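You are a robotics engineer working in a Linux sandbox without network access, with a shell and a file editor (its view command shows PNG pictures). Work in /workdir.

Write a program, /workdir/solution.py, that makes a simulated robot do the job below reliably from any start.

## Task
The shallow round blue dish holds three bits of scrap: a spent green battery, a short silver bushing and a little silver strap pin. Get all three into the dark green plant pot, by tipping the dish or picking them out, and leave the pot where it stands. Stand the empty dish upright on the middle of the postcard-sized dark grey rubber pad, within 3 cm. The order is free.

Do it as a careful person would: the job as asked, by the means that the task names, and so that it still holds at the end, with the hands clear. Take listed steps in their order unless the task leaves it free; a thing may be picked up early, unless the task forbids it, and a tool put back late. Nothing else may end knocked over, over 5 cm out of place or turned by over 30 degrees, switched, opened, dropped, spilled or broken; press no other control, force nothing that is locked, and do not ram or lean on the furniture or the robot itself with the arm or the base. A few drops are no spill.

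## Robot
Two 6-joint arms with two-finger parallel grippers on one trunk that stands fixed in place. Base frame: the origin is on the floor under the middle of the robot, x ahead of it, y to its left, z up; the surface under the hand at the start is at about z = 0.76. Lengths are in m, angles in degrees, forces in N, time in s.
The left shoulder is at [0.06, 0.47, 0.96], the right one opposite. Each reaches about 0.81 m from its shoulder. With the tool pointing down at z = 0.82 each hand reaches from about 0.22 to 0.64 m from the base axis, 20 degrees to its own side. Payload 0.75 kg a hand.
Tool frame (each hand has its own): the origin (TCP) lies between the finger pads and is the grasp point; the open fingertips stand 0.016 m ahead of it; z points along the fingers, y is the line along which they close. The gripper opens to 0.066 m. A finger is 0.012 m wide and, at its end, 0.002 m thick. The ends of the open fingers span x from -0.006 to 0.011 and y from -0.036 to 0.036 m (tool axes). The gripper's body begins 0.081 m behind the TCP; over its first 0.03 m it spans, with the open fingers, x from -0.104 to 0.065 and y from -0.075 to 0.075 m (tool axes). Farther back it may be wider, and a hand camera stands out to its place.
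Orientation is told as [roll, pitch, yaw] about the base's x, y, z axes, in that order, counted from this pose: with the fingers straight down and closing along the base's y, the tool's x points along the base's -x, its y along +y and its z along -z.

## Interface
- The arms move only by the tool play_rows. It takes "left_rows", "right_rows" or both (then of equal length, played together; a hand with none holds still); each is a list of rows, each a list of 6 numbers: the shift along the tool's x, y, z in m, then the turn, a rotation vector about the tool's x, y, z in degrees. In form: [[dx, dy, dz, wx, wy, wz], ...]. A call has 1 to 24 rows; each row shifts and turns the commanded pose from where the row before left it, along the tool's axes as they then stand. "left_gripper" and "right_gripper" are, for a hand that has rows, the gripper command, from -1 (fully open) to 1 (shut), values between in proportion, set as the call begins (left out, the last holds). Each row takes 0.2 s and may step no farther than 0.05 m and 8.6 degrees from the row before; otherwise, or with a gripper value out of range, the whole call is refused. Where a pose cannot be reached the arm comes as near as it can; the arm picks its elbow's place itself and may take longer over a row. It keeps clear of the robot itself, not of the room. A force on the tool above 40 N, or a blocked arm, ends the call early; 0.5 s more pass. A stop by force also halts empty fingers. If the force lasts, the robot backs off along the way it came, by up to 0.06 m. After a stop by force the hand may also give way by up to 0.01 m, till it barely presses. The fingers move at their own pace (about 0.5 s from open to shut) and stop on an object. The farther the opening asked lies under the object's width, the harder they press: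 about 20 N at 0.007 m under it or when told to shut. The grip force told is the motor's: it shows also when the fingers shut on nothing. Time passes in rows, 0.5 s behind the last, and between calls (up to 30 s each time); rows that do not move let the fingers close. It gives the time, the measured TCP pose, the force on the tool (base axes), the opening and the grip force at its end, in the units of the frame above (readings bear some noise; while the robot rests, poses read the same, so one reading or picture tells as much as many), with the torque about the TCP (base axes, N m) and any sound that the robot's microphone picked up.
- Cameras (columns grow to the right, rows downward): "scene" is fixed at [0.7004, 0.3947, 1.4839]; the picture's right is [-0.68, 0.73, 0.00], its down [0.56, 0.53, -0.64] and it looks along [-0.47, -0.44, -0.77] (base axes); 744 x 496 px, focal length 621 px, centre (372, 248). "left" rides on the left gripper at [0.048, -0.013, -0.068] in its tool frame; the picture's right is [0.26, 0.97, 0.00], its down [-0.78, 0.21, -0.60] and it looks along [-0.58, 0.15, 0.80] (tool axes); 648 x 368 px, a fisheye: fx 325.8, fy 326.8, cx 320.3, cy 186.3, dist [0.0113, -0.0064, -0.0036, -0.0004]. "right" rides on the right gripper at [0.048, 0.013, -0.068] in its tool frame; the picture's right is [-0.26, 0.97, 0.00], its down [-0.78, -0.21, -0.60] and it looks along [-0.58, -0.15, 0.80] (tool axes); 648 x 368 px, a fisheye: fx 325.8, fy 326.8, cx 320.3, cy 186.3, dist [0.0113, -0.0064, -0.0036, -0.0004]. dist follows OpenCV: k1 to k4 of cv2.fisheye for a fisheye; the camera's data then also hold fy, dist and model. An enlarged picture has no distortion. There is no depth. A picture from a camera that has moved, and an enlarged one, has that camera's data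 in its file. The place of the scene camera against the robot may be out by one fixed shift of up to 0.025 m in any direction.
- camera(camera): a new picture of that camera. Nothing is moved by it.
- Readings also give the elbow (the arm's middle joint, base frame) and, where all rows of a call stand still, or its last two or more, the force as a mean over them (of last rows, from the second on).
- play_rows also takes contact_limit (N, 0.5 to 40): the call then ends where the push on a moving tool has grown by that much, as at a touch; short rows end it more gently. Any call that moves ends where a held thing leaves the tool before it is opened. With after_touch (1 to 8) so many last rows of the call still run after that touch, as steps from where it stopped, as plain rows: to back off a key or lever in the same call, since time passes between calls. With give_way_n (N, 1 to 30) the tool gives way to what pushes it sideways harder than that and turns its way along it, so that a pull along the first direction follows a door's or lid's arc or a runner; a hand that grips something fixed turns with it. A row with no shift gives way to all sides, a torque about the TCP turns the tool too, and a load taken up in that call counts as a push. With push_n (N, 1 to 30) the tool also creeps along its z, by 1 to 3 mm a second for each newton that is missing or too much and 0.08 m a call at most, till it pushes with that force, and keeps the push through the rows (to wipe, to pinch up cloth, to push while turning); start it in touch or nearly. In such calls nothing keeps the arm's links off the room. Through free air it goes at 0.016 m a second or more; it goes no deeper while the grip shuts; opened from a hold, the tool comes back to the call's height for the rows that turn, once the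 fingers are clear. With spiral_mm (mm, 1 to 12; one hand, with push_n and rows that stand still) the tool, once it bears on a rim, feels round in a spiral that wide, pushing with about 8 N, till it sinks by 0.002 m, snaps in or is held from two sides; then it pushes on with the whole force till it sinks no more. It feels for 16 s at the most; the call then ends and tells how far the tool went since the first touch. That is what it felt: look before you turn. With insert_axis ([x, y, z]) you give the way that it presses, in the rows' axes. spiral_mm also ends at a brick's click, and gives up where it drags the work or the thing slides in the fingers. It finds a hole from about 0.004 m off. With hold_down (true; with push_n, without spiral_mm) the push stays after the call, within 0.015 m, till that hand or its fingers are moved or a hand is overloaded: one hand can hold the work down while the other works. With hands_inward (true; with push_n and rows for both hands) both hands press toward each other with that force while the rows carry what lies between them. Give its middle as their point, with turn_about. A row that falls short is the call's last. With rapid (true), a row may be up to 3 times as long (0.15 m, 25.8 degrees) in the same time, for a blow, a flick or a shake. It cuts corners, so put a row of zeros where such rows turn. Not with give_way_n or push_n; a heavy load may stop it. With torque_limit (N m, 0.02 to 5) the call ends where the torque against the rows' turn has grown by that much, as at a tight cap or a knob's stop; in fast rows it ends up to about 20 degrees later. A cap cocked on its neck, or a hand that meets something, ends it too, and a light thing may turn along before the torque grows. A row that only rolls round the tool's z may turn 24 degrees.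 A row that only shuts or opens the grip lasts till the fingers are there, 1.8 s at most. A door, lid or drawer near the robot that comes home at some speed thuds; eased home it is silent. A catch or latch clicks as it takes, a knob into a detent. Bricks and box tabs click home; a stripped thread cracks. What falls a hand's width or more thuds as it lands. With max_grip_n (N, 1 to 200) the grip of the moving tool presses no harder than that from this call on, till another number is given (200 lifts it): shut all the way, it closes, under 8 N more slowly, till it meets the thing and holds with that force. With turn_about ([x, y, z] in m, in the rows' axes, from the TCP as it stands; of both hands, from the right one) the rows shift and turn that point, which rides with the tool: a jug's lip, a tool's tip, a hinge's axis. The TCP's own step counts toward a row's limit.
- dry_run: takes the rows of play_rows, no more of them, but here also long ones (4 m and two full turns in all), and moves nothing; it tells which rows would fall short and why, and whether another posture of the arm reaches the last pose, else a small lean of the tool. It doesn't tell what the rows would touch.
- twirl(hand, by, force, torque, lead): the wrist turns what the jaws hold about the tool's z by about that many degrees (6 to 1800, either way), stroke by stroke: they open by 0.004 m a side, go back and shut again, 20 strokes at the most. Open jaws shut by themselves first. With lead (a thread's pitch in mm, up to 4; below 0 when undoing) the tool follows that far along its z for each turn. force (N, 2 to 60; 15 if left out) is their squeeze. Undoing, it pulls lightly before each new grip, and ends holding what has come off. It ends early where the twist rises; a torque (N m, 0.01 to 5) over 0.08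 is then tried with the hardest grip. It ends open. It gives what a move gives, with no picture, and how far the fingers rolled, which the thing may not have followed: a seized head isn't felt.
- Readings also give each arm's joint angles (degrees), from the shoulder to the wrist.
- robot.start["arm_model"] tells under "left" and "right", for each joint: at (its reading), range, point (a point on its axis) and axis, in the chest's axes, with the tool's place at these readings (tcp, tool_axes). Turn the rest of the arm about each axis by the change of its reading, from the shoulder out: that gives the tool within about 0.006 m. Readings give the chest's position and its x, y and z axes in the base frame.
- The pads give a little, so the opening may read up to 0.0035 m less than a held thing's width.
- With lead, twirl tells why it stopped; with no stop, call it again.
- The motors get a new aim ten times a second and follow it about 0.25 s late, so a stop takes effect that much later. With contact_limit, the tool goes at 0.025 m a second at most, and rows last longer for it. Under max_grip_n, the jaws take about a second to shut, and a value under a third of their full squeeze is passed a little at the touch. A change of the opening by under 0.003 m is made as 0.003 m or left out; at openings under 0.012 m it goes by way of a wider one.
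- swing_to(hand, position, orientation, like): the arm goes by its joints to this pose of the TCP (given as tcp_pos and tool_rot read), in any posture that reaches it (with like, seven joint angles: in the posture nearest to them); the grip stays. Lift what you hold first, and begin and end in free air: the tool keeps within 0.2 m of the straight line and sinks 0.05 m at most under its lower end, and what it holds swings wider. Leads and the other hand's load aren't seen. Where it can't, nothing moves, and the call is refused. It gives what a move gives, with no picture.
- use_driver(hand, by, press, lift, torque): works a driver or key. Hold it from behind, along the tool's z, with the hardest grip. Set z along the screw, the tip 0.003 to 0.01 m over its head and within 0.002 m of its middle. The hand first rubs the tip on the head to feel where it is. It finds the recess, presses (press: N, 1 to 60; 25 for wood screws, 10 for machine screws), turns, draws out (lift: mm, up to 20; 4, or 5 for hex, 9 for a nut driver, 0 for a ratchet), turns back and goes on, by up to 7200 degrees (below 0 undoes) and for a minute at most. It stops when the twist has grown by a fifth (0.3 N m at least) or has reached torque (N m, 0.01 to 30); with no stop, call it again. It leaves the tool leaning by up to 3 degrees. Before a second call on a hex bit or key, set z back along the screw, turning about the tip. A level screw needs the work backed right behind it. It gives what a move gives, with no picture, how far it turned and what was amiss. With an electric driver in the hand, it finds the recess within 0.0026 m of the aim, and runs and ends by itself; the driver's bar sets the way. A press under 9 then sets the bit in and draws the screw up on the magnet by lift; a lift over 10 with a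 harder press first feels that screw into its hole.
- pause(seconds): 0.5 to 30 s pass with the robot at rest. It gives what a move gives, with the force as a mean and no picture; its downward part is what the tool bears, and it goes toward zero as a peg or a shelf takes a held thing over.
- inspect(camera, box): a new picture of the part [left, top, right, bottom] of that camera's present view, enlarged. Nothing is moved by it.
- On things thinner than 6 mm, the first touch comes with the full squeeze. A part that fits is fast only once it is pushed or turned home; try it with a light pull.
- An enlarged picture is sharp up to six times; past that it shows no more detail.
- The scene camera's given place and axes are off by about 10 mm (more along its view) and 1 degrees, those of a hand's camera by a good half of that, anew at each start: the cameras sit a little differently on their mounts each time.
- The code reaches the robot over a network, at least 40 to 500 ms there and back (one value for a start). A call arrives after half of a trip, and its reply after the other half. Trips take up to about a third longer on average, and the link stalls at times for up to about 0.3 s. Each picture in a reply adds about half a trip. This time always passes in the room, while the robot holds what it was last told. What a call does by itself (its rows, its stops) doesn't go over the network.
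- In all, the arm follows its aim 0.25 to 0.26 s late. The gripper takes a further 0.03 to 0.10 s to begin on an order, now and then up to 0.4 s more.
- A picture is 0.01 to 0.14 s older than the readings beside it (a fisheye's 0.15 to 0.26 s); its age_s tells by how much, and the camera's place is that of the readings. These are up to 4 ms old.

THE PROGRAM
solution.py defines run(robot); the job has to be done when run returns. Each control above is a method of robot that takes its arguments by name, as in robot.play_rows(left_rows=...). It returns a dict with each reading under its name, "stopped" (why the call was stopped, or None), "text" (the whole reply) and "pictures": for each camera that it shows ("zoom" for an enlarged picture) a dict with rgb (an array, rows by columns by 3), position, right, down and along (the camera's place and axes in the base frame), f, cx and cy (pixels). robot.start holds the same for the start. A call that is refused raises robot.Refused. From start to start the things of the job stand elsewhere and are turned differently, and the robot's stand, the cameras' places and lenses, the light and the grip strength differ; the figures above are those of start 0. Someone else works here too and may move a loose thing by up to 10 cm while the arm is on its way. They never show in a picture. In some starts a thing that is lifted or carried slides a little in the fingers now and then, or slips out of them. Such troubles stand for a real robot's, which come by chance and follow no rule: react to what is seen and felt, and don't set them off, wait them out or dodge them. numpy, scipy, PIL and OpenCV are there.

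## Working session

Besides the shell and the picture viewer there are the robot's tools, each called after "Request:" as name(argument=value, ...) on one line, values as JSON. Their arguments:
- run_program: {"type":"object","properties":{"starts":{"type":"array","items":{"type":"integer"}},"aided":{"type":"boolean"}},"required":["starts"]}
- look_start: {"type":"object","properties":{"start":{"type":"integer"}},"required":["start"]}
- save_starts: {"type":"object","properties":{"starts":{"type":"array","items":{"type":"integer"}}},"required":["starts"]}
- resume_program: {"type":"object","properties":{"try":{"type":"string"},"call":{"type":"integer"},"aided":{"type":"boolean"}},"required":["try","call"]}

Start 0 reads:
time: 0.0
left_tcp_pos: [0.3086, 0.2834, 1.1261]
left_tool_rot: [0.4, 0.4, -0.1]
left_force: [0.2, 0.4, 1.1]
left_ft_torque: [-0.02, 0.05, 0.0]
left_grip_width: 0.0659
left_gripper_force: 0.1
left_joint angles: [37.0, -7.7, 0.0, 86.0, -0.1, 102.2, 36.8]
left_elbow: [0.0747, 0.4588, 1.2649]
right_tcp_pos: [0.3517, -0.0412, 1.0304]
right_tool_rot: [-0.6, 0.5, 0.1]
right_force: [0.3, 0.7, -0.3]
right_ft_torque: [0.02, -0.04, 0.02]
right_grip_width: 0.0659
right_gripper_force: 0.0
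right_joint angles: [55.8, 37.3, 0.0, 39.7, 0.1, 103.8, 55.7]
right_elbow: [0.1891, -0.2811, 1.163]
chest position: [-0.0001, -0.0001, 0.96]
chest axes: [[1.0, -0.0002, 0.0], [0.0002, 1.0, 0.0], [0.0, 0.0, 1.0]]
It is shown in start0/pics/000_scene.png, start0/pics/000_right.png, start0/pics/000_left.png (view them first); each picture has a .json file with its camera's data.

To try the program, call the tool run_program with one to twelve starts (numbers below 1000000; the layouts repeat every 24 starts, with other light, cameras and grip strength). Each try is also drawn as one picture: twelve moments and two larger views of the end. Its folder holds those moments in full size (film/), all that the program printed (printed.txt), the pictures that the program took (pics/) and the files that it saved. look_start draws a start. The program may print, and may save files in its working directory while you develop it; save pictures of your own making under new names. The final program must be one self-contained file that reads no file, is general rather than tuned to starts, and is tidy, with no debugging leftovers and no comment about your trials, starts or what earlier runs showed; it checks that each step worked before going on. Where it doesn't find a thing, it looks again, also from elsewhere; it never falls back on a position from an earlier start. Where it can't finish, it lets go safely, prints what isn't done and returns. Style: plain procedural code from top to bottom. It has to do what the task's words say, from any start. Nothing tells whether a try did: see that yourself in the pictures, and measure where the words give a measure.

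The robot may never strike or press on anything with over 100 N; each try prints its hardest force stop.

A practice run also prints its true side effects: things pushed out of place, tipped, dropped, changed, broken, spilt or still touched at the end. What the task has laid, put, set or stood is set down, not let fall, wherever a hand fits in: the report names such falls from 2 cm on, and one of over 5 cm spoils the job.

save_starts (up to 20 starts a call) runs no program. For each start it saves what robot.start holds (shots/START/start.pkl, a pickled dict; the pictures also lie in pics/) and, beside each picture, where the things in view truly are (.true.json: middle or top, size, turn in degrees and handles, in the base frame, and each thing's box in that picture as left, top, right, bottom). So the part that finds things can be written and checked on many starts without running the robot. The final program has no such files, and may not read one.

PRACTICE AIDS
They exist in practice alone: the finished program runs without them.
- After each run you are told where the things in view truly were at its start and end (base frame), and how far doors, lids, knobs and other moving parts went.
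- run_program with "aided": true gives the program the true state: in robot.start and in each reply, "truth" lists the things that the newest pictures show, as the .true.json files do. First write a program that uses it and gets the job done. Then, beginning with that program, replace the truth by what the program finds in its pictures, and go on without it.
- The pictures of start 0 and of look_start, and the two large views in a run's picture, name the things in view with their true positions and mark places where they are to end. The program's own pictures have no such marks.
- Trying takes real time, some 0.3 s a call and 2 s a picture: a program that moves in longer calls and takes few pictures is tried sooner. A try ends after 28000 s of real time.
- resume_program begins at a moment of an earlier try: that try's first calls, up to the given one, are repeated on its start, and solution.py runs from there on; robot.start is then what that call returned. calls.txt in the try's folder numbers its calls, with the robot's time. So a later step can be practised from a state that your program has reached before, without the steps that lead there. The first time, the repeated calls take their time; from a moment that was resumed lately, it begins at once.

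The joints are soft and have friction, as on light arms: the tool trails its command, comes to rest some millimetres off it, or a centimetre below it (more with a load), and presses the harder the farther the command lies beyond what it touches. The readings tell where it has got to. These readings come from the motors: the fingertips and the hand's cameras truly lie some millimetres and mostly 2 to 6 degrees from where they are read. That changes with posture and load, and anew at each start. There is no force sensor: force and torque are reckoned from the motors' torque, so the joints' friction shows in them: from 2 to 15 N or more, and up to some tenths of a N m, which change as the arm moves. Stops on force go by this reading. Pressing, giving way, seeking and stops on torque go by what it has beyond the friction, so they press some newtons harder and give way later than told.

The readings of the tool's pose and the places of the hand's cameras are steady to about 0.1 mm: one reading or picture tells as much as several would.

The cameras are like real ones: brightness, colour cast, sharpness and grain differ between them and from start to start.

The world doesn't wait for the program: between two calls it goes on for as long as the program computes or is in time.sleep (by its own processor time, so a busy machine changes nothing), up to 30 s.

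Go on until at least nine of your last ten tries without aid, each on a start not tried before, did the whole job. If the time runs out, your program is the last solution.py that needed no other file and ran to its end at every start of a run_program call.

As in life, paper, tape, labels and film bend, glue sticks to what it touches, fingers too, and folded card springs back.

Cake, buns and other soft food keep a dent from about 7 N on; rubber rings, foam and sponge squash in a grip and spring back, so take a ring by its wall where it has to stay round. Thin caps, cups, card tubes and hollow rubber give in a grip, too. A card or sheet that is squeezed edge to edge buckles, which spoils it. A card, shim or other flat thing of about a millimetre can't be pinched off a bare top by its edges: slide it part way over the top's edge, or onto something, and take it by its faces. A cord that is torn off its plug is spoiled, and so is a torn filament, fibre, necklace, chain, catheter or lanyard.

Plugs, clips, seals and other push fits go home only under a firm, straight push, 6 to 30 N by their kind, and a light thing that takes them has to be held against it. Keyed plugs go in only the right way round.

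```bash
cd /workdir; ls -laR . | head -50; cat start0/pics/*.json; nproc; free -g; python3 -c "import cv2, numpy, scipy; print(cv2.__version__, numpy.__version__, scipy.__version__)"
```

```text
.:
total 16
drwxr-xr-x  4 agent agent 4096 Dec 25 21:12 .
drwxr-xr-x 22 root  root  4096 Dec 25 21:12 ..
drwxr-xr-x  2 agent agent 4096 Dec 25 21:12 pics
drwxr-xr-x  3 agent agent 4096 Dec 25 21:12 start0

./pics:
total 8
drwxr-xr-x 2 agent agent 4096 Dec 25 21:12 .
drwxr-xr-x 4 agent agent 4096 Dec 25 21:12 ..

./start0:
total 12
drwxr-xr-x 3 agent agent 4096 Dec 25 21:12 .
drwxr-xr-x 4 agent agent 4096 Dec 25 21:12 ..
drwxr-xr-x 2 agent agent 4096 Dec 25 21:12 pics

./start0/pics:
total 1332
drwxr-xr-x 2 agent agent   4096 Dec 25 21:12 .
drwxr-xr-x 3 agent agent   4096 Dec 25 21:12 ..
-rw-r--r-- 1 agent agent    273 Jan  1  1970 000_left.json
-rw-r--r-- 1 agent agent 366775 Jan  1  1970 000_left.png
-rw-r--r-- 1 agent agent    278 Jan  1  1970 000_right.json
-rw-r--r-- 1 agent agent 321982 Jan  1  1970 000_right.png
-rw-r--r-- 1 agent agent    198 Jan  1  1970 000_scene.json
-rw-r--r-- 1 agent agent 647654 Jan  1  1970 000_scene.png
{"position": [0.2612, 0.2708, 1.1953], "right": [-0.2546, 0.967, 0.0084], "down": [0.78, 0.2002, 0.5928], "along": [0.5716, 0.1575, -0.8053], "f": 325.8, "cx": 320.3, "cy": 186.3, "fy": 326.8, "dist": [0.0113, -0.0064, -0.0036, -0.0004], "model": "fisheye", "age_s": 0.242}{"position": [0.3035, -0.0287, 1.0983], "right": [0.2551, 0.9668, -0.0129], "down": [0.7808, -0.198, 0.5927], "along": [0.5704, -0.1613, -0.8053], "f": 325.8, "cx": 320.3, "cy": 186.3, "fy": 326.8, "dist": [0.0113, -0.0064, -0.0036, -0.0004], "model": "fisheye", "age_s": 0.257}{"position": [0.7004, 0.3947, 1.4839], "right": [-0.6833, 0.7301, 0.0], "down": [0.5615, 0.5255, -0.6391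], "along": [-0.4666, -0.4367, -0.7691], "f": 621.4, "cx": 372.0, "cy": 248.0, "age_s": 0.034}2
               total        used        free      shared  buff/cache   available
Mem:               3           0           3           0           0           3
Swap:              0           0           0
4.12.0 2.3.5 1.16.1
```

View /workdir/start0/pics/000_scene.png

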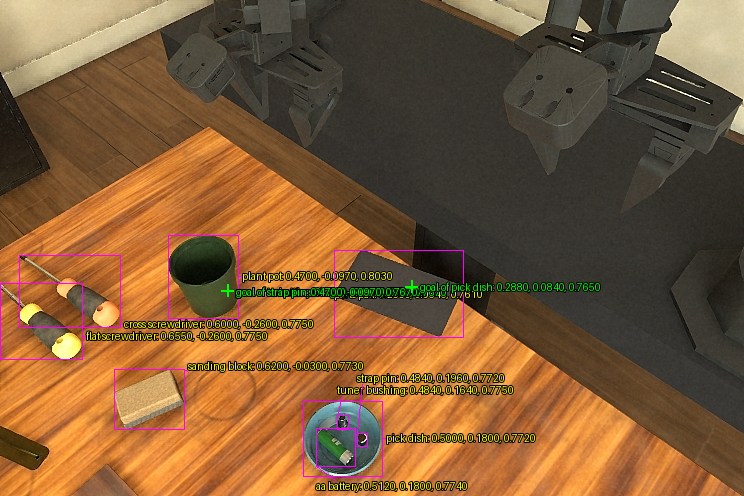

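View /workdir/start0/pics/000_right.png

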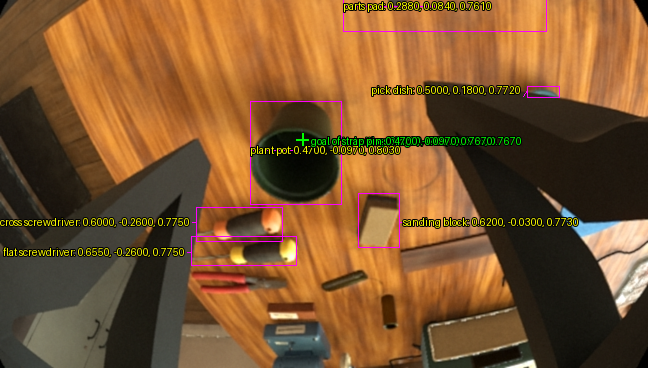

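View /workdir/start0/pics/000_left.png

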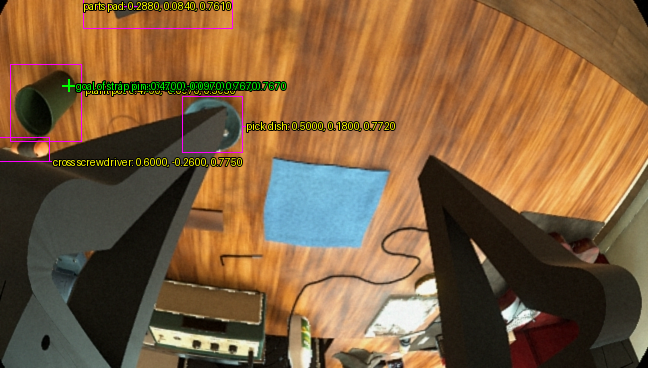

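Request:
save_starts(starts=[0,1,2,3,4,5,6,7,8,9,10,11,12,13,14,15,16,17,18,19])

```text
shots/0: start.pkl, pics/000_scene.true.json, pics/000_right.true.json, pics/000_left.true.json
shots/1: start.pkl, pics/000_scene.true.json, pics/000_right.true.json, pics/000_left.true.json
shots/2: start.pkl, pics/000_scene.true.json, pics/000_right.true.json, pics/000_left.true.json
shots/3: start.pkl, pics/000_scene.true.json, pics/000_right.true.json, pics/000_left.true.json
shots/4: start.pkl, pics/000_scene.true.json, pics/000_right.true.json, pics/000_left.true.json
shots/5: start.pkl, pics/000_scene.true.json, pics/000_right.true.json, pics/000_left.true.json
shots/6: start.pkl, pics/000_scene.true.json, pics/000_right.true.json, pics/000_left.true.json
shots/7: start.pkl, pics/000_scene.true.json, pics/000_right.true.json, pics/000_left.true.json
shots/8: start.pkl, pics/000_scene.true.json, pics/000_right.true.json, pics/000_left.true.json
shots/9: start.pkl, pics/000_scene.true.json, pics/000_right.true.json, pics/000_left.true.json
shots/10: start.pkl, pics/000_scene.true.json, pics/000_right.true.json, pics/000_left.true.json
shots/11: start.pkl, pics/000_scene.true.json, pics/000_right.true.json, pics/000_left.true.json
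shots/12: start.pkl, pics/000_scene.true.json, pics/000_right.true.json, pics/000_left.true.json
shots/13: start.pkl, pics/000_scene.true.json, pics/000_right.true.json, pics/000_left.true.json
shots/14: start.pkl, pics/000_scene.true.json, pics/000_right.true.json, pics/000_left.true.json
shots/15: start.pkl, pics/000_scene.true.json, pics/000_right.true.json, pics/000_left.true.json
shots/16: start.pkl, pics/000_scene.true.json, pics/000_right.true.json, pics/000_left.true.json
shots/17: start.pkl, pics/000_scene.true.json, pics/000_right.true.json, pics/000_left.true.json
shots/18: start.pkl, pics/000_scene.true.json, pics/000_right.true.json, pics/000_left.true.json
shots/19: start.pkl, pics/000_scene.true.json, pics/000_right.true.json, pics/000_left.true.json
```

Request:
save_starts(starts=[20,21,22,23,24,25,26,27,28,29,30,31,32,33,34,35,36,37,38,39])

```text
shots/20: start.pkl, pics/000_scene.true.json, pics/000_right.true.json, pics/000_left.true.json
shots/21: start.pkl, pics/000_scene.true.json, pics/000_right.true.json, pics/000_left.true.json
shots/22: start.pkl, pics/000_scene.true.json, pics/000_right.true.json, pics/000_left.true.json
shots/23: start.pkl, pics/000_scene.true.json, pics/000_right.true.json, pics/000_left.true.json
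shots/24: start.pkl, pics/000_scene.true.json, pics/000_right.true.json, pics/000_left.true.json
shots/25: start.pkl, pics/000_scene.true.json, pics/000_right.true.json, pics/000_left.true.json
shots/26: start.pkl, pics/000_scene.true.json, pics/000_right.true.json, pics/000_left.true.json
shots/27: start.pkl, pics/000_scene.true.json, pics/000_right.true.json, pics/000_left.true.json
shots/28: start.pkl, pics/000_scene.true.json, pics/000_right.true.json, pics/000_left.true.json
shots/29: start.pkl, pics/000_scene.true.json, pics/000_right.true.json, pics/000_left.true.json
shots/30: start.pkl, pics/000_scene.true.json, pics/000_right.true.json, pics/000_left.true.json
shots/31: start.pkl, pics/000_scene.true.json, pics/000_right.true.json, pics/000_left.true.json
shots/32: start.pkl, pics/000_scene.true.json, pics/000_right.true.json, pics/000_left.true.json
shots/33: start.pkl, pics/000_scene.true.json, pics/000_right.true.json, pics/000_left.true.json
shots/34: start.pkl, pics/000_scene.true.json, pics/000_right.true.json, pics/000_left.true.json
shots/35: start.pkl, pics/000_scene.true.json, pics/000_right.true.json, pics/000_left.true.json
shots/36: start.pkl, pics/000_scene.true.json, pics/000_right.true.json, pics/000_left.true.json
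shots/37: start.pkl, pics/000_scene.true.json, pics/000_right.true.json, pics/000_left.true.json
shots/38: start.pkl, pics/000_scene.true.json, pics/000_right.true.json, pics/000_left.true.json
shots/39: start.pkl, pics/000_scene.true.json, pics/000_right.true.json, pics/000_left.true.json
```

```bash
cd /workdir; ls shots/0 shots/0/pics; cat shots/0/pics/000_scene.true.json; echo; python3 -c "
import pickle
d=pickle.load(open('shots/0/start.pkl','rb'))
for k,v in d.items():
    if k=='pictures':
        for c,p in v.items(): print(c,{a:(b if a!='rgb' else b.shape) for a,b in p.items()})
    else: print(k,':',v)
"
```

```text
shots/0:
pics
start.pkl

shots/0/pics:
000_left.json
000_left.png
000_left.true.json
000_right.json
000_right.png
000_right.true.json
000_scene.json
000_scene.png
000_scene.true.json
{"time_s": 0.0, "things": [{"name": "aa battery", "centre": [0.512, 0.18, 0.774], "size": [0.05, 0.014, 0.015], "yaw": -90.0, "tilt": 0, "foot_top_z": [0.767, 0.781], "box": [316, 428, 355, 466]}, {"name": "plant pot", "centre": [0.47, -0.097, 0.803], "size": [0.084, 0.082, 0.085], "yaw": 5.0, "tilt": 0, "foot_top_z": [0.76, 0.845], "box": [168, 235, 238, 318]}, {"name": "tuner bushing", "centre": [0.484, 0.164, 0.775], "size": [0.013, 0.013, 0.017], "yaw": -90.0, "tilt": 0, "foot_top_z": [0.767, 0.784], "box": [337, 415, 348, 429]}, {"name": "strap pin", "centre": [0.484, 0.196, 0.772], "size": [0.012, 0.012, 0.011], "yaw": -90.0, "tilt": 0, "foot_top_z": [0.767, 0.778], "box": [357, 433, 367, 446]}, {"name": "pick dish", "centre": [0.5, 0.18, 0.772], "size": [0.09, 0.088, 0.024], "yaw": -90.0, "tilt": 0, "foot_top_z": [0.76, 0.784], "box": [303, 401, 382, 476]}, {"name": "parts pad", "centre": [0.288, 0.084, 0.761], "size": [0.16, 0.092, 0.002], "yaw": 107.0, "tilt":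 0, "foot_top_z": [0.76, 0.762], "box": [334, 250, 463, 337]}, {"name": "sanding block", "centre": [0.62, -0.03, 0.773], "size": [0.071, 0.041, 0.026], "yaw": -20.0, "tilt": 0, "foot_top_z": [0.76, 0.786], "box": [114, 369, 184, 429]}, {"name": "cross screwdriver", "centre": [0.6, -0.26, 0.775], "size": [0.204, 0.034, 0.031], "yaw": -82.0, "tilt": 0, "foot_top_z": [0.76, 0.791], "handles": [[0.592, -0.204, 0.775]], "box": [19, 255, 120, 327]}, {"name": "flat screwdriver", "centre": [0.655, -0.26, 0.775], "size": [0.214, 0.034, 0.031], "yaw": -86.0, "tilt": 0, "foot_top_z": [0.76, 0.791], "handles": [[0.651, -0.2, 0.775]], "box": [0, 283, 82, 359]}]}
stopped : None
text : time: 0.0
left_tcp_pos: [0.3086, 0.2834, 1.1261]
left_tool_rot: [0.4, 0.4, -0.1]
left_force: [0.2, 0.4, 1.1]
left_ft_torque: [-0.02, 0.05, 0.0]
left_grip_width: 0.0659
left_gripper_force: 0.1
left_joint angles: [37.0, -7.7, 0.0, 86.0, -0.1, 102.2, 36.8]
left_elbow: [0.0747, 0.4588, 1.2649]
right_tcp_pos: [0.3517, -0.0412, 1.0304]
right_tool_rot: [-0.6, 0.5, 0.1]
right_force: [0.3, 0.7, -0.3]
right_ft_torque: [0.02, -0.04, 0.02]
right_grip_width: 0.0659
right_gripper_force: 0.0
right_joint angles: [55.8, 37.3, 0.0, 39.7, 0.1, 103.8, 55.7]
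right_elbow: [0.1891, -0.2811, 1.163]
chest position: [-0.0001, -0.0001, 0.96]
chest axes: [[1.0, -0.0002, 0.0], [0.0002, 1.0, 0.0], [0.0, 0.0, 1.0]]
time : 0.0
left_tcp_pos : [0.3086, 0.2834, 1.1261]
left_tool_rot : [0.4, 0.4, -0.1]
left_force : [0.2, 0.4, 1.1]
left_ft_torque : [-0.02, 0.05, 0.0]
left_grip_width : 0.0659
left_gripper_force : 0.1
left_joint angles : [37.0, -7.7, 0.0, 86.0, -0.1, 102.2, 36.8]
left_elbow : [0.0747, 0.4588, 1.2649]
right_tcp_pos : [0.3517, -0.0412, 1.0304]
right_tool_rot : [-0.6, 0.5, 0.1]
right_force : [0.3, 0.7, -0.3]
right_ft_torque : [0.02, -0.04, 0.02]
right_grip_width : 0.0659
right_gripper_force : 0.0
right_joint angles : [55.8, 37.3, 0.0, 39.7, 0.1, 103.8, 55.7]
right_elbow : [0.1891, -0.2811, 1.163]
chest position : [-0.0001, -0.0001, 0.96]
chest axes : [[1.0, -0.0002, 0.0], [0.0002, 1.0, 0.0], [0.0, 0.0, 1.0]]
scene {'position': array([0.7004, 0.3947, 1.4839]), 'right': array([-0.6833,  0.7301,  0.    ]), 'down': array([ 0.5615,  0.5255, -0.6391]), 'along': array([-0.4666, -0.4367, -0.7691]), 'f': 621.4, 'cx': 372.0, 'cy': 248.0, 'age_s': 0.034, 'rgb': (496, 744, 3)}
right {'position': array([ 0.3035, -0.0287,  1.0983]), 'right': array([ 0.2551,  0.9668, -0.0129]), 'down': array([ 0.7808, -0.198 ,  0.5927]), 'along': array([ 0.5704, -0.1613, -0.8053]), 'f': 325.8, 'cx': 320.3, 'cy': 186.3, 'fy': 326.8, 'dist': array([ 0.0113, -0.0064, -0.0036, -0.0004]), 'model': 'fisheye', 'age_s': 0.257, 'rgb': (368, 648, 3)}
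left {'position': array([0.2612, 0.2708, 1.1953]), 'right': array([-0.2546,  0.967 ,  0.0084]), 'down': array([0.78  , 0.2002, 0.5928]), 'along': array([ 0.5716,  0.1575, -0.8053]), 'f': 325.8, 'cx': 320.3, 'cy': 186.3, 'fy': 326.8, 'dist': array([ 0.0113, -0.0064, -0.0036, -0.0004]), 'model': 'fisheye', 'age_s': 0.242, 'rgb': (368, 648, 3)}
arm_model : {'left': {'at': [36.96, -7.71, 0.01, 86.05, -0.07, 102.22, 36.83], 'range': [[-175.0, 175.0], [-104.0, 70.0], [0.0, 0.0], [2.0, 178.0], [-175.0, 175.0], [-105.0, 126.0], [-175.0, 175.0]], 'point': [[0.06, 0.47, -0.048], [0.06, 0.47, 0.0], [0.06, 0.47, 0.0], [0.075, 0.4587, 0.3053], [0.2315, 0.341, 0.3457], [0.3098, 0.2821, 0.3659], [0.309, 0.2828, 0.2612]], 'axis': [[0.0, 0.0, -1.0], [0.6012, 0.7991, 0.0], [0.0, 0.0, 0.0], [0.6012, 0.7991, 0.0], [-0.7826, 0.5888, -0.2022], [0.6011, 0.7992, 0.0011], [0.0071, -0.0068, 1.0]], 'slides': [False, False, False, False, False, False, False], 'tcp': [0.3084, 0.2834, 0.1662], 'tool_axes': [[-1.0, 0.0011, 0.0064], [0.0012, 1.0, 0.0068], [-0.0063, 0.0068, -1.0]]}, 'right': {'at': [55.77, 37.31, 0.0, 39.7, 0.06, 103.81, 55.65], 'range': [[-175.0, 175.0], [-104.0, 70.0], [0.0, 0.0], [2.0, 178.0], [-175.0, 175.0], [-105.0, 126.0], [-175.0, 175.0]], 'point': [[0.06, -0.47, -0.0481], [0.06, -0.47, 0.0], [0.06, -0.47, 0.0], [0.1889, -0.2805, 0.2025], [0.2986, -0.1194, 0.2475], [0.3534, -0.0388, 0.27], [0.3525, -0.04, 0.1652]], 'axis': [[0.0, 0.0, 1.0], [-0.8267, 0.5626, 0.0], [0.0, 0.0, 0.0], [-0.8267, 0.5626, 0.0], [0.5482, 0.8056, 0.2249], [-0.8269, 0.5624, 0.001], [-0.0089, -0.0112, -0.9999]], 'slides': [False, False, False, False, False, False, False], 'tcp': [0.3517, -0.0411, 0.0703], 'tool_axes': [[-1.0, -0.0014, 0.0081], [-0.0014, 0.9999, -0.0112], [-0.0081, -0.0112, -0.9999]]}}
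```

```bash
cd /workdir; mkdir -p dev; cat > dev/mont.py <<'E'
import pickle,sys,numpy as np,cv2
def mont(ims,cols,scale=1):
    ims=[cv2.resize(i,None,fx=scale,fy=scale,interpolation=cv2.INTER_AREA) for i in ims]
    h=max(i.shape[0] for i in ims);w=max(i.shape[1] for i in ims)
    rows=(len(ims)+cols-1)//cols
    out=np.zeros((rows*h,cols*w,3),np.uint8)
    for k,i in enumerate(ims):
        out[k//cols*h:k//cols*h+i.shape[0],k%cols*w:k%cols*w+i.shape[1]]=i
    return out
if __name__=='__main__':
    for n,rng in enumerate([range(0,12),range(12,24),range(24,36)]):
        ims=[]
        for s in rng:
            d=pickle.load(open(f'shots/{s}/start.pkl','rb'))
            im=d['pictures']['scene']['rgb'][...,::-1].copy()
            cv2.putText(im,str(s),(10,40),0,1.4,(0,255,255),3)
            ims.append(im)
        cv2.imwrite(f'dev/m{n}.png',mont(ims,3,0.8))
E
python3 dev/mont.py
```

```text
(no output)
```

View /workdir/dev/m0.png

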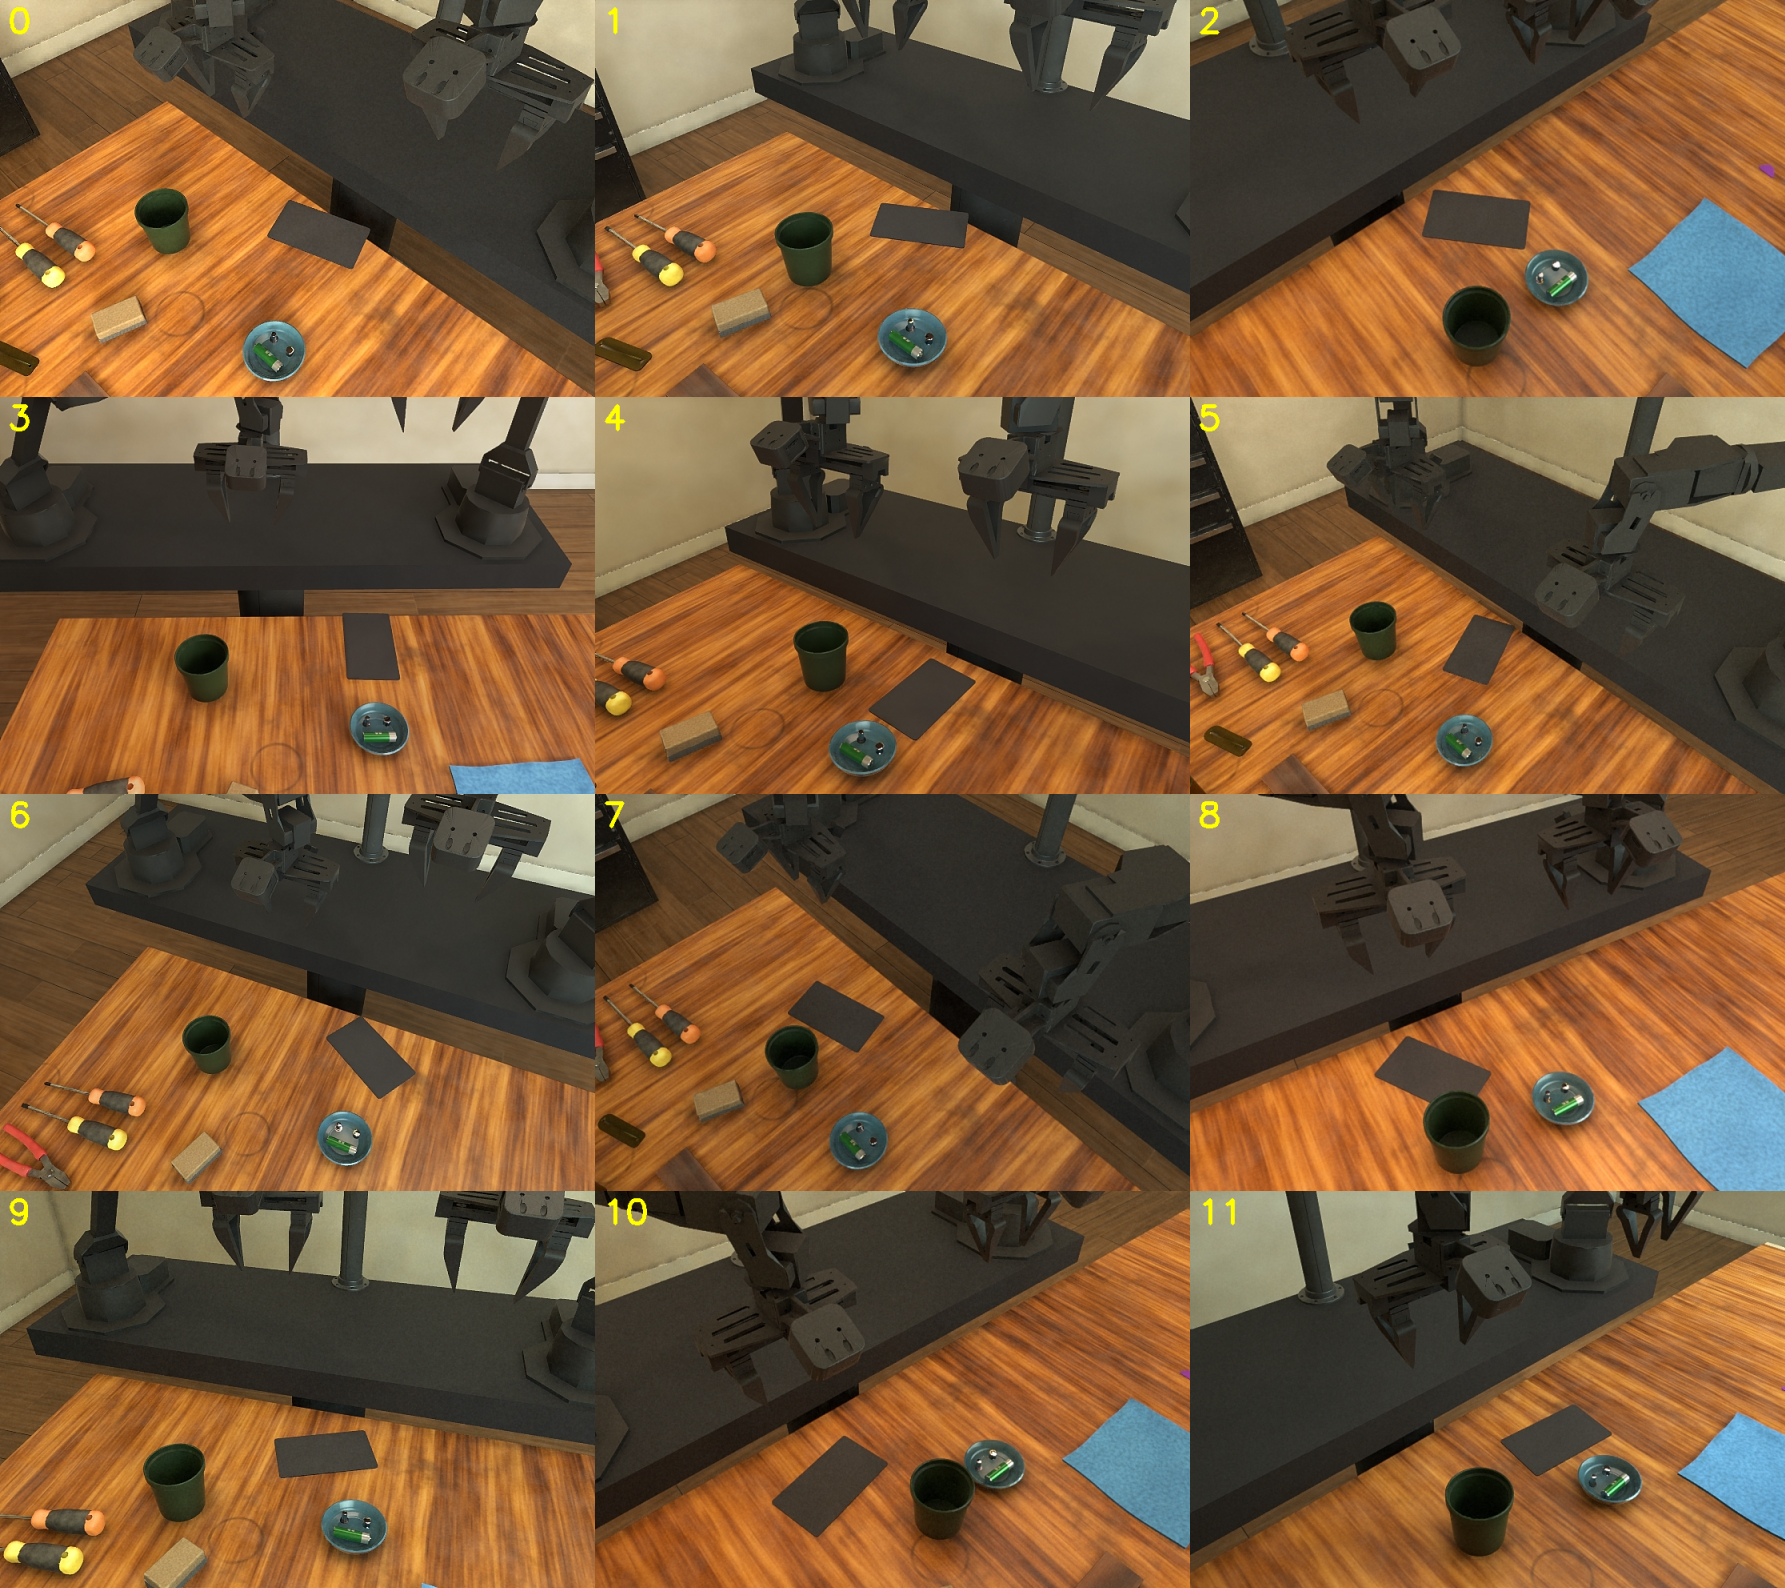

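View /workdir/dev/m1.png

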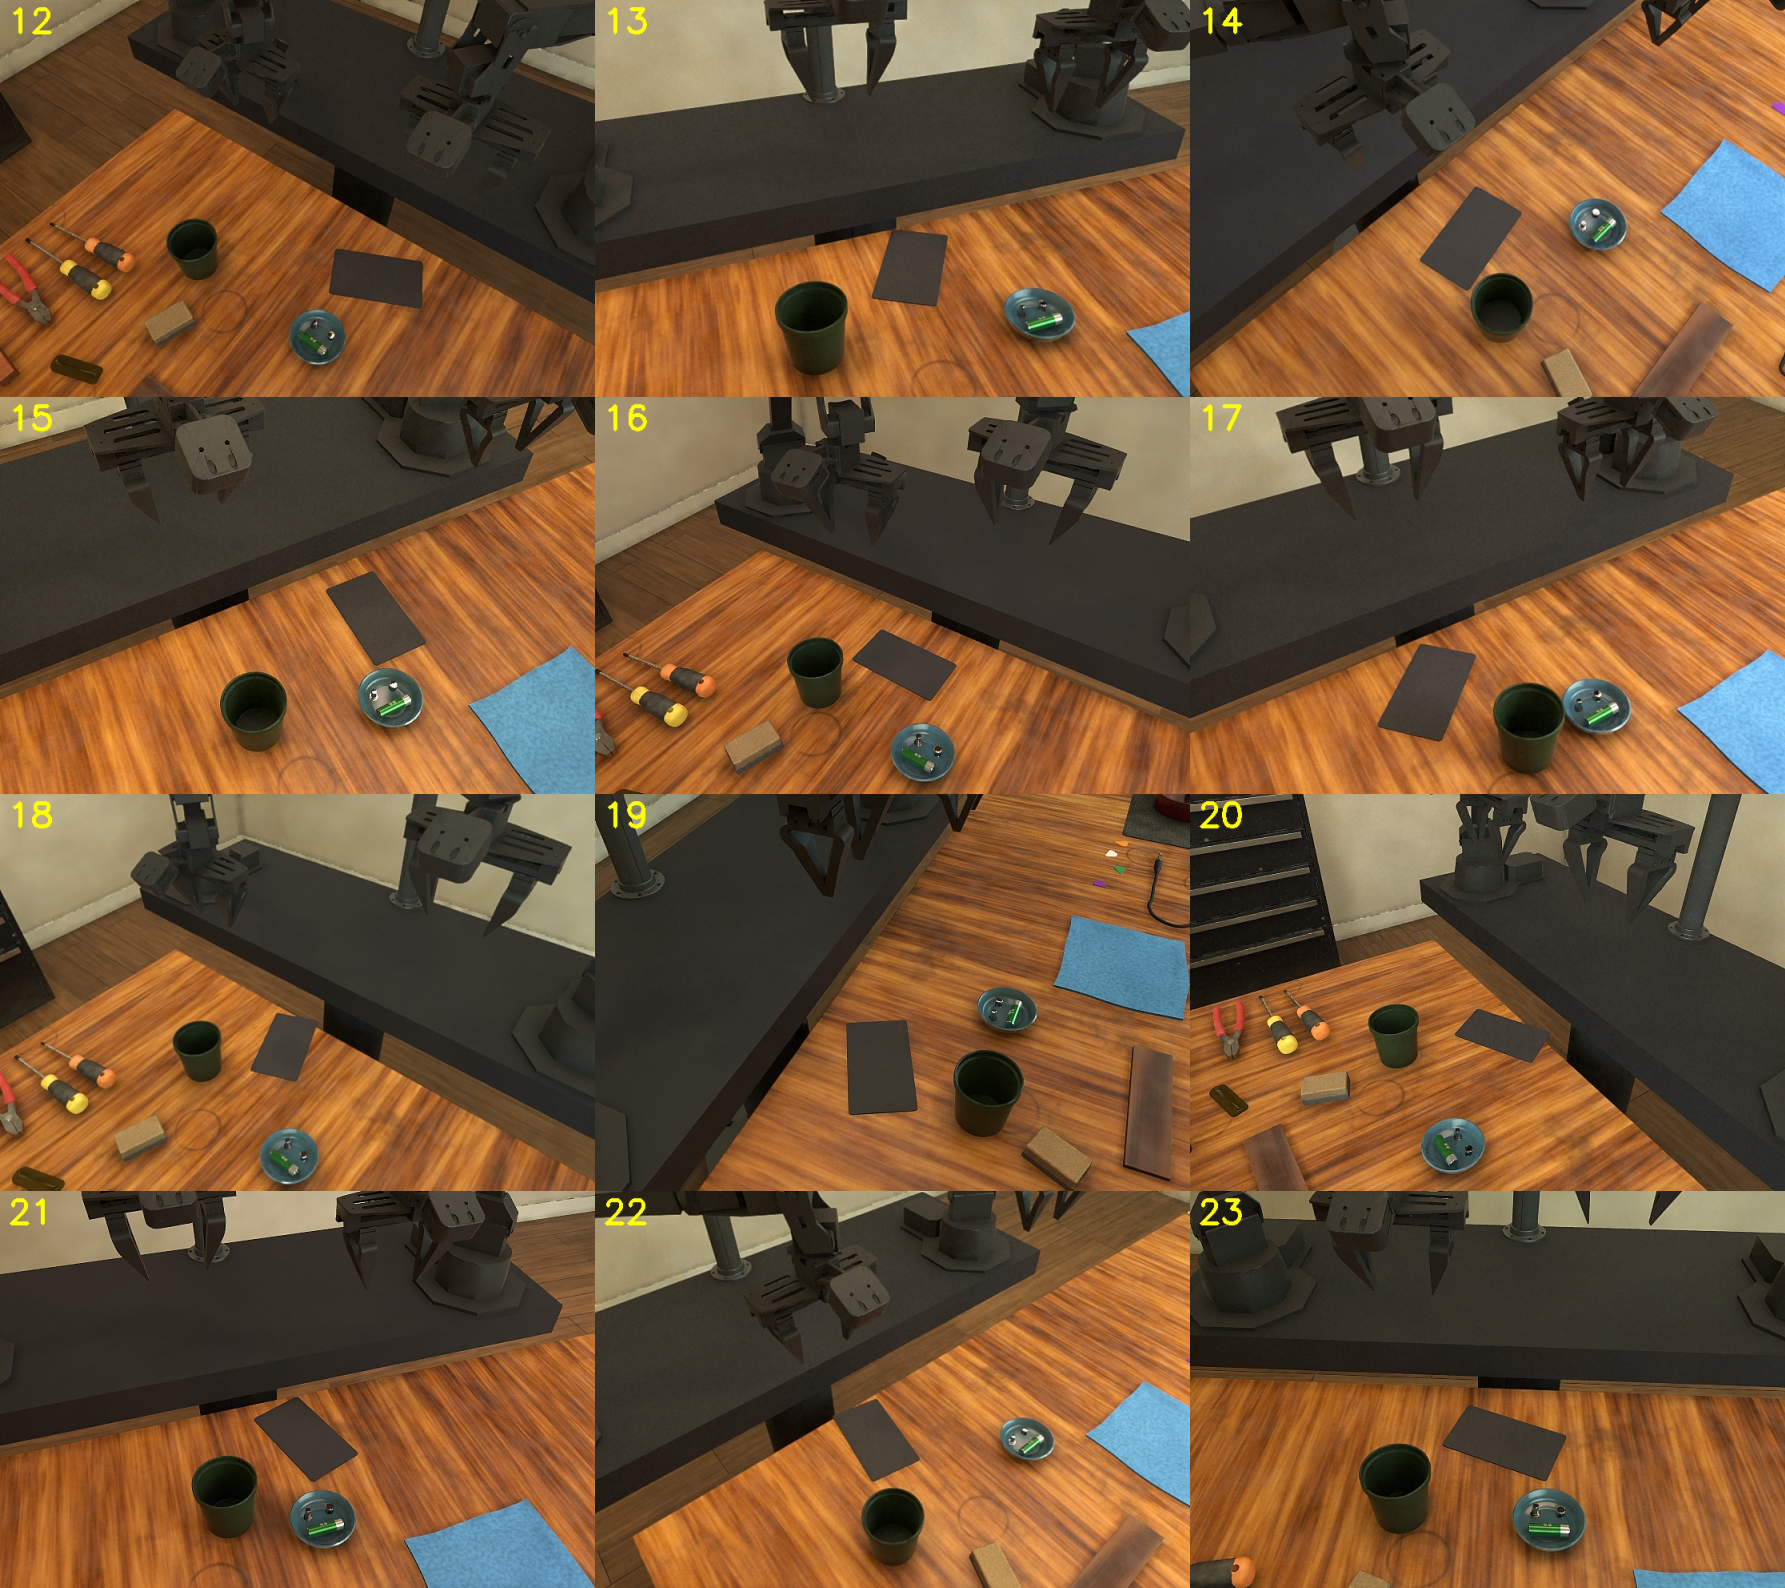

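```bash
cd /workdir; python3 -c "
import json,pickle
for s in range(40):
    T={}
    for c in ['left','right','scene']:
        for t in json.load(open(f'shots/{s}/pics/000_{c}.true.json'))['things']: T[t['name']]=t
    sc=[t['name'] for t in json.load(open(f'shots/{s}/pics/000_scene.true.json'))['things']]
    d=pickle.load(open(f'shots/{s}/start.pkl','rb'))
    def f(n):
        t=T.get(n)
        return 'none' if t is None else '%.3f %6.3f %.3f'%tuple(t['centre'])+('' if n in sc else '!')
    print(s,'dish',f('pick dish'),T['pick dish']['size'][0::2],'pot',f('plant pot'),T['plant pot']['size'][0::2],'pad',f('parts pad'),T['parts pad']['size'][:2],T['parts pad']['yaw'],d['pictures']['scene']['position'].round(2))
"
```

```text
0 dish 0.500  0.180 0.772 [0.09, 0.024] pot 0.470 -0.097 0.803 [0.084, 0.085] pad 0.288  0.084 0.761 [0.16, 0.092] 107.0 [0.7  0.39 1.48]
1 dish 0.500  0.180 0.772 [0.09, 0.024] pot 0.498 -0.026 0.803 [0.084, 0.085] pad 0.299  0.034 0.761 [0.16, 0.092] 120.0 [0.82 0.44 1.34]
2 dish 0.450  0.080 0.772 [0.09, 0.024] pot 0.446 -0.064 0.803 [0.084, 0.085] pad 0.290  0.067 0.761 [0.16, 0.092] -139.0 [ 0.67 -0.24  1.48]
3 dish 0.500  0.180 0.772 [0.09, 0.024] pot 0.405 -0.093 0.803 [0.084, 0.085] pad 0.316  0.192 0.761 [0.16, 0.092] 178.0 [0.88 0.04 1.43]
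4 dish 0.450  0.030 0.772 [0.09, 0.024] pot 0.365 -0.119 0.803 [0.084, 0.085] pad 0.304  0.033 0.761 [0.16, 0.092] 176.0 [0.79 0.31 1.31]
5 dish 0.450  0.130 0.772 [0.09, 0.024] pot 0.420 -0.138 0.803 [0.084, 0.085] pad 0.281  0.002 0.761 [0.16, 0.092] 22.0 [0.71 0.39 1.44]
6 dish 0.500  0.180 0.772 [0.09, 0.024] pot 0.446 -0.101 0.803 [0.084, 0.085] pad 0.323  0.170 0.761 [0.16, 0.092] 58.0 [0.77 0.22 1.5 ]
7 dish 0.500  0.180 0.772 [0.09, 0.024] pot 0.491  0.014 0.803 [0.084, 0.085] pad 0.369 -0.033 0.761 [0.16, 0.092] -76.0 [0.66 0.41 1.55]
8 dish 0.450  0.030 0.772 [0.09, 0.024] pot 0.440 -0.135 0.803 [0.084, 0.085] pad 0.305 -0.110 0.761 [0.16, 0.092] 32.0 [ 0.75 -0.27  1.42]
9 dish 0.450  0.130 0.772 [0.09, 0.024] pot 0.463 -0.124 0.803 [0.084, 0.085] pad 0.301  0.055 0.761 [0.16, 0.092] 113.0 [0.9  0.18 1.35]
10 dish 0.450  0.030 0.772 [0.09, 0.024] pot 0.458 -0.089 0.803 [0.084, 0.085] pad 0.312 -0.170 0.761 [0.16, 0.092] 103.0 [ 0.72 -0.39  1.43]
11 dish 0.450  0.080 0.772 [0.09, 0.024] pot 0.388 -0.112 0.803 [0.084, 0.085] pad 0.332  0.104 0.761 [0.16, 0.092] 83.0 [ 0.69 -0.38  1.35]
12 dish 0.500  0.180 0.772 [0.09, 0.024] pot 0.508 -0.071 0.803 [0.084, 0.085] pad 0.344  0.201 0.761 [0.16, 0.092] -64.0 [0.74 0.32 1.54]
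13 dish 0.450  0.130 0.772 [0.09, 0.024] pot 0.404 -0.155 0.803 [0.084, 0.085] pad 0.286  0.016 0.761 [0.16, 0.092] 151.0 [ 0.85 -0.2   1.33]
14 dish 0.450  0.130 0.772 [0.09, 0.024] pot 0.447 -0.084 0.803 [0.084, 0.085] pad 0.320 -0.019 0.761 [0.16, 0.092] -78.0 [ 0.59 -0.26  1.56]
15 dish 0.450  0.130 0.772 [0.09, 0.024] pot 0.401 -0.050 0.803 [0.084, 0.085] pad 0.311  0.192 0.761 [0.16, 0.092] 179.0 [ 0.7  -0.14  1.48]
16 dish 0.450  0.130 0.772 [0.09, 0.024] pot 0.437 -0.068 0.803 [0.084, 0.085] pad 0.309  0.012 0.761 [0.16, 0.092] -91.0 [0.77 0.29 1.39]
17 dish 0.450  0.030 0.772 [0.09, 0.024] pot 0.450 -0.080 0.803 [0.084, 0.085] pad 0.292 -0.139 0.761 [0.16, 0.092] 133.0 [ 0.78 -0.33  1.37]
18 dish 0.500  0.180 0.772 [0.09, 0.024] pot 0.456 -0.062 0.803 [0.084, 0.085] pad 0.317  0.023 0.761 [0.16, 0.092] 22.0 [0.75 0.41 1.42]
19 dish 0.450  0.030 0.772 [0.09, 0.024] pot 0.466 -0.152 0.803 [0.084, 0.085] pad 0.311 -0.130 0.761 [0.16, 0.092] 118.0 [ 0.51 -0.56  1.4 ]
20 dish 0.500  0.180 0.772 [0.09, 0.024] pot 0.486 -0.049 0.803 [0.084, 0.085] pad 0.297  0.001 0.761 [0.16, 0.092] 120.0 [0.68 0.55 1.35]
21 dish 0.450  0.030 0.772 [0.09, 0.024] pot 0.400 -0.089 0.803 [0.084, 0.085] pad 0.286  0.057 0.761 [0.16, 0.092] 20.0 [ 0.81 -0.13  1.4 ]
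22 dish 0.500  0.180 0.772 [0.09, 0.024] pot 0.496 -0.108 0.803 [0.084, 0.085] pad 0.323 -0.008 0.761 [0.16, 0.092] 170.0 [ 0.75 -0.31  1.44]
23 dish 0.450  0.030 0.772 [0.09, 0.024] pot 0.436 -0.156 0.803 [0.084, 0.085] pad 0.306 -0.027 0.761 [0.16, 0.092] 69.0 [ 0.85 -0.03  1.37]
24 dish 0.500  0.180 0.772 [0.09, 0.024] pot 0.470 -0.097 0.803 [0.084, 0.085] pad 0.288  0.084 0.761 [0.16, 0.092] 107.0 [0.26 0.58 1.47]
25 dish 0.500  0.180 0.772 [0.09, 0.024] pot 0.498 -0.026 0.803 [0.084, 0.085] pad 0.299  0.034 0.761 [0.16, 0.092] 120.0 [ 0.44 -0.52  1.36]
26 dish 0.450  0.080 0.772 [0.09, 0.024] pot 0.446 -0.064 0.803 [0.084, 0.085] pad 0.290  0.067 0.761 [0.16, 0.092] -138.0 [0.83 0.23 1.35]
27 dish 0.500  0.180 0.772 [0.09, 0.024] pot 0.405 -0.093 0.803 [0.084, 0.085] pad 0.316  0.192 0.761 [0.16, 0.092] 178.0 [0.82 0.03 1.49]
28 dish 0.450  0.030 0.772 [0.09, 0.024] pot 0.365 -0.119 0.803 [0.084, 0.085] pad 0.304  0.033 0.761 [0.16, 0.092] 176.0 [ 0.81 -0.19  1.38]
29 dish 0.450  0.130 0.772 [0.09, 0.024] pot 0.420 -0.138 0.803 [0.084, 0.085] pad 0.281  0.002 0.761 [0.16, 0.092] 22.0 [ 0.83 -0.16  1.4 ]
30 dish 0.500  0.180 0.772 [0.09, 0.024] pot 0.446 -0.101 0.803 [0.084, 0.085] pad 0.323  0.170 0.761 [0.16, 0.092] 58.0 [0.26 0.66 1.34]
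31 dish 0.500  0.180 0.772 [0.09, 0.024] pot 0.491  0.014 0.803 [0.084, 0.085] pad 0.369 -0.033 0.761 [0.16, 0.092] -76.0 [ 0.65 -0.48  1.32]
32 dish 0.450  0.030 0.772 [0.09, 0.024] pot 0.440 -0.135 0.803 [0.084, 0.085] pad 0.305 -0.110 0.761 [0.16, 0.092] 32.0 [ 0.73 -0.13  1.49]
33 dish 0.450  0.130 0.772 [0.09, 0.024] pot 0.463 -0.124 0.803 [0.084, 0.085] pad 0.301  0.055 0.761 [0.16, 0.092] 113.0 [0.88 0.1  1.36]
34 dish 0.450  0.030 0.772 [0.09, 0.024] pot 0.458 -0.089 0.803 [0.084, 0.085] pad 0.312 -0.170 0.761 [0.16, 0.092] 103.0 [ 0.65 -0.47  1.42]
35 dish 0.450  0.080 0.772 [0.09, 0.024] pot 0.388 -0.112 0.803 [0.084, 0.085] pad 0.332  0.104 0.761 [0.16, 0.092] 83.0 [0.87 0.17 1.31]
36 dish 0.500  0.180 0.772 [0.09, 0.024] pot 0.508 -0.071 0.803 [0.084, 0.085] pad 0.344  0.201 0.761 [0.16, 0.092] -64.0 [0.88 0.03 1.51]
37 dish 0.450  0.130 0.772 [0.09, 0.024] pot 0.404 -0.155 0.803 [0.084, 0.085] pad 0.286  0.016 0.761 [0.16, 0.092] 151.0 [ 0.86 -0.05  1.4 ]
38 dish 0.450  0.130 0.772 [0.09, 0.024] pot 0.447 -0.084 0.803 [0.084, 0.085] pad 0.320 -0.019 0.761 [0.16, 0.092] -78.0 [-0.12  0.44  1.41]
39 dish 0.450  0.130 0.772 [0.09, 0.024] pot 0.401 -0.050 0.803 [0.084, 0.085] pad 0.311  0.192 0.761 [0.16, 0.092] 179.0 [0.64 0.34 1.49]
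```

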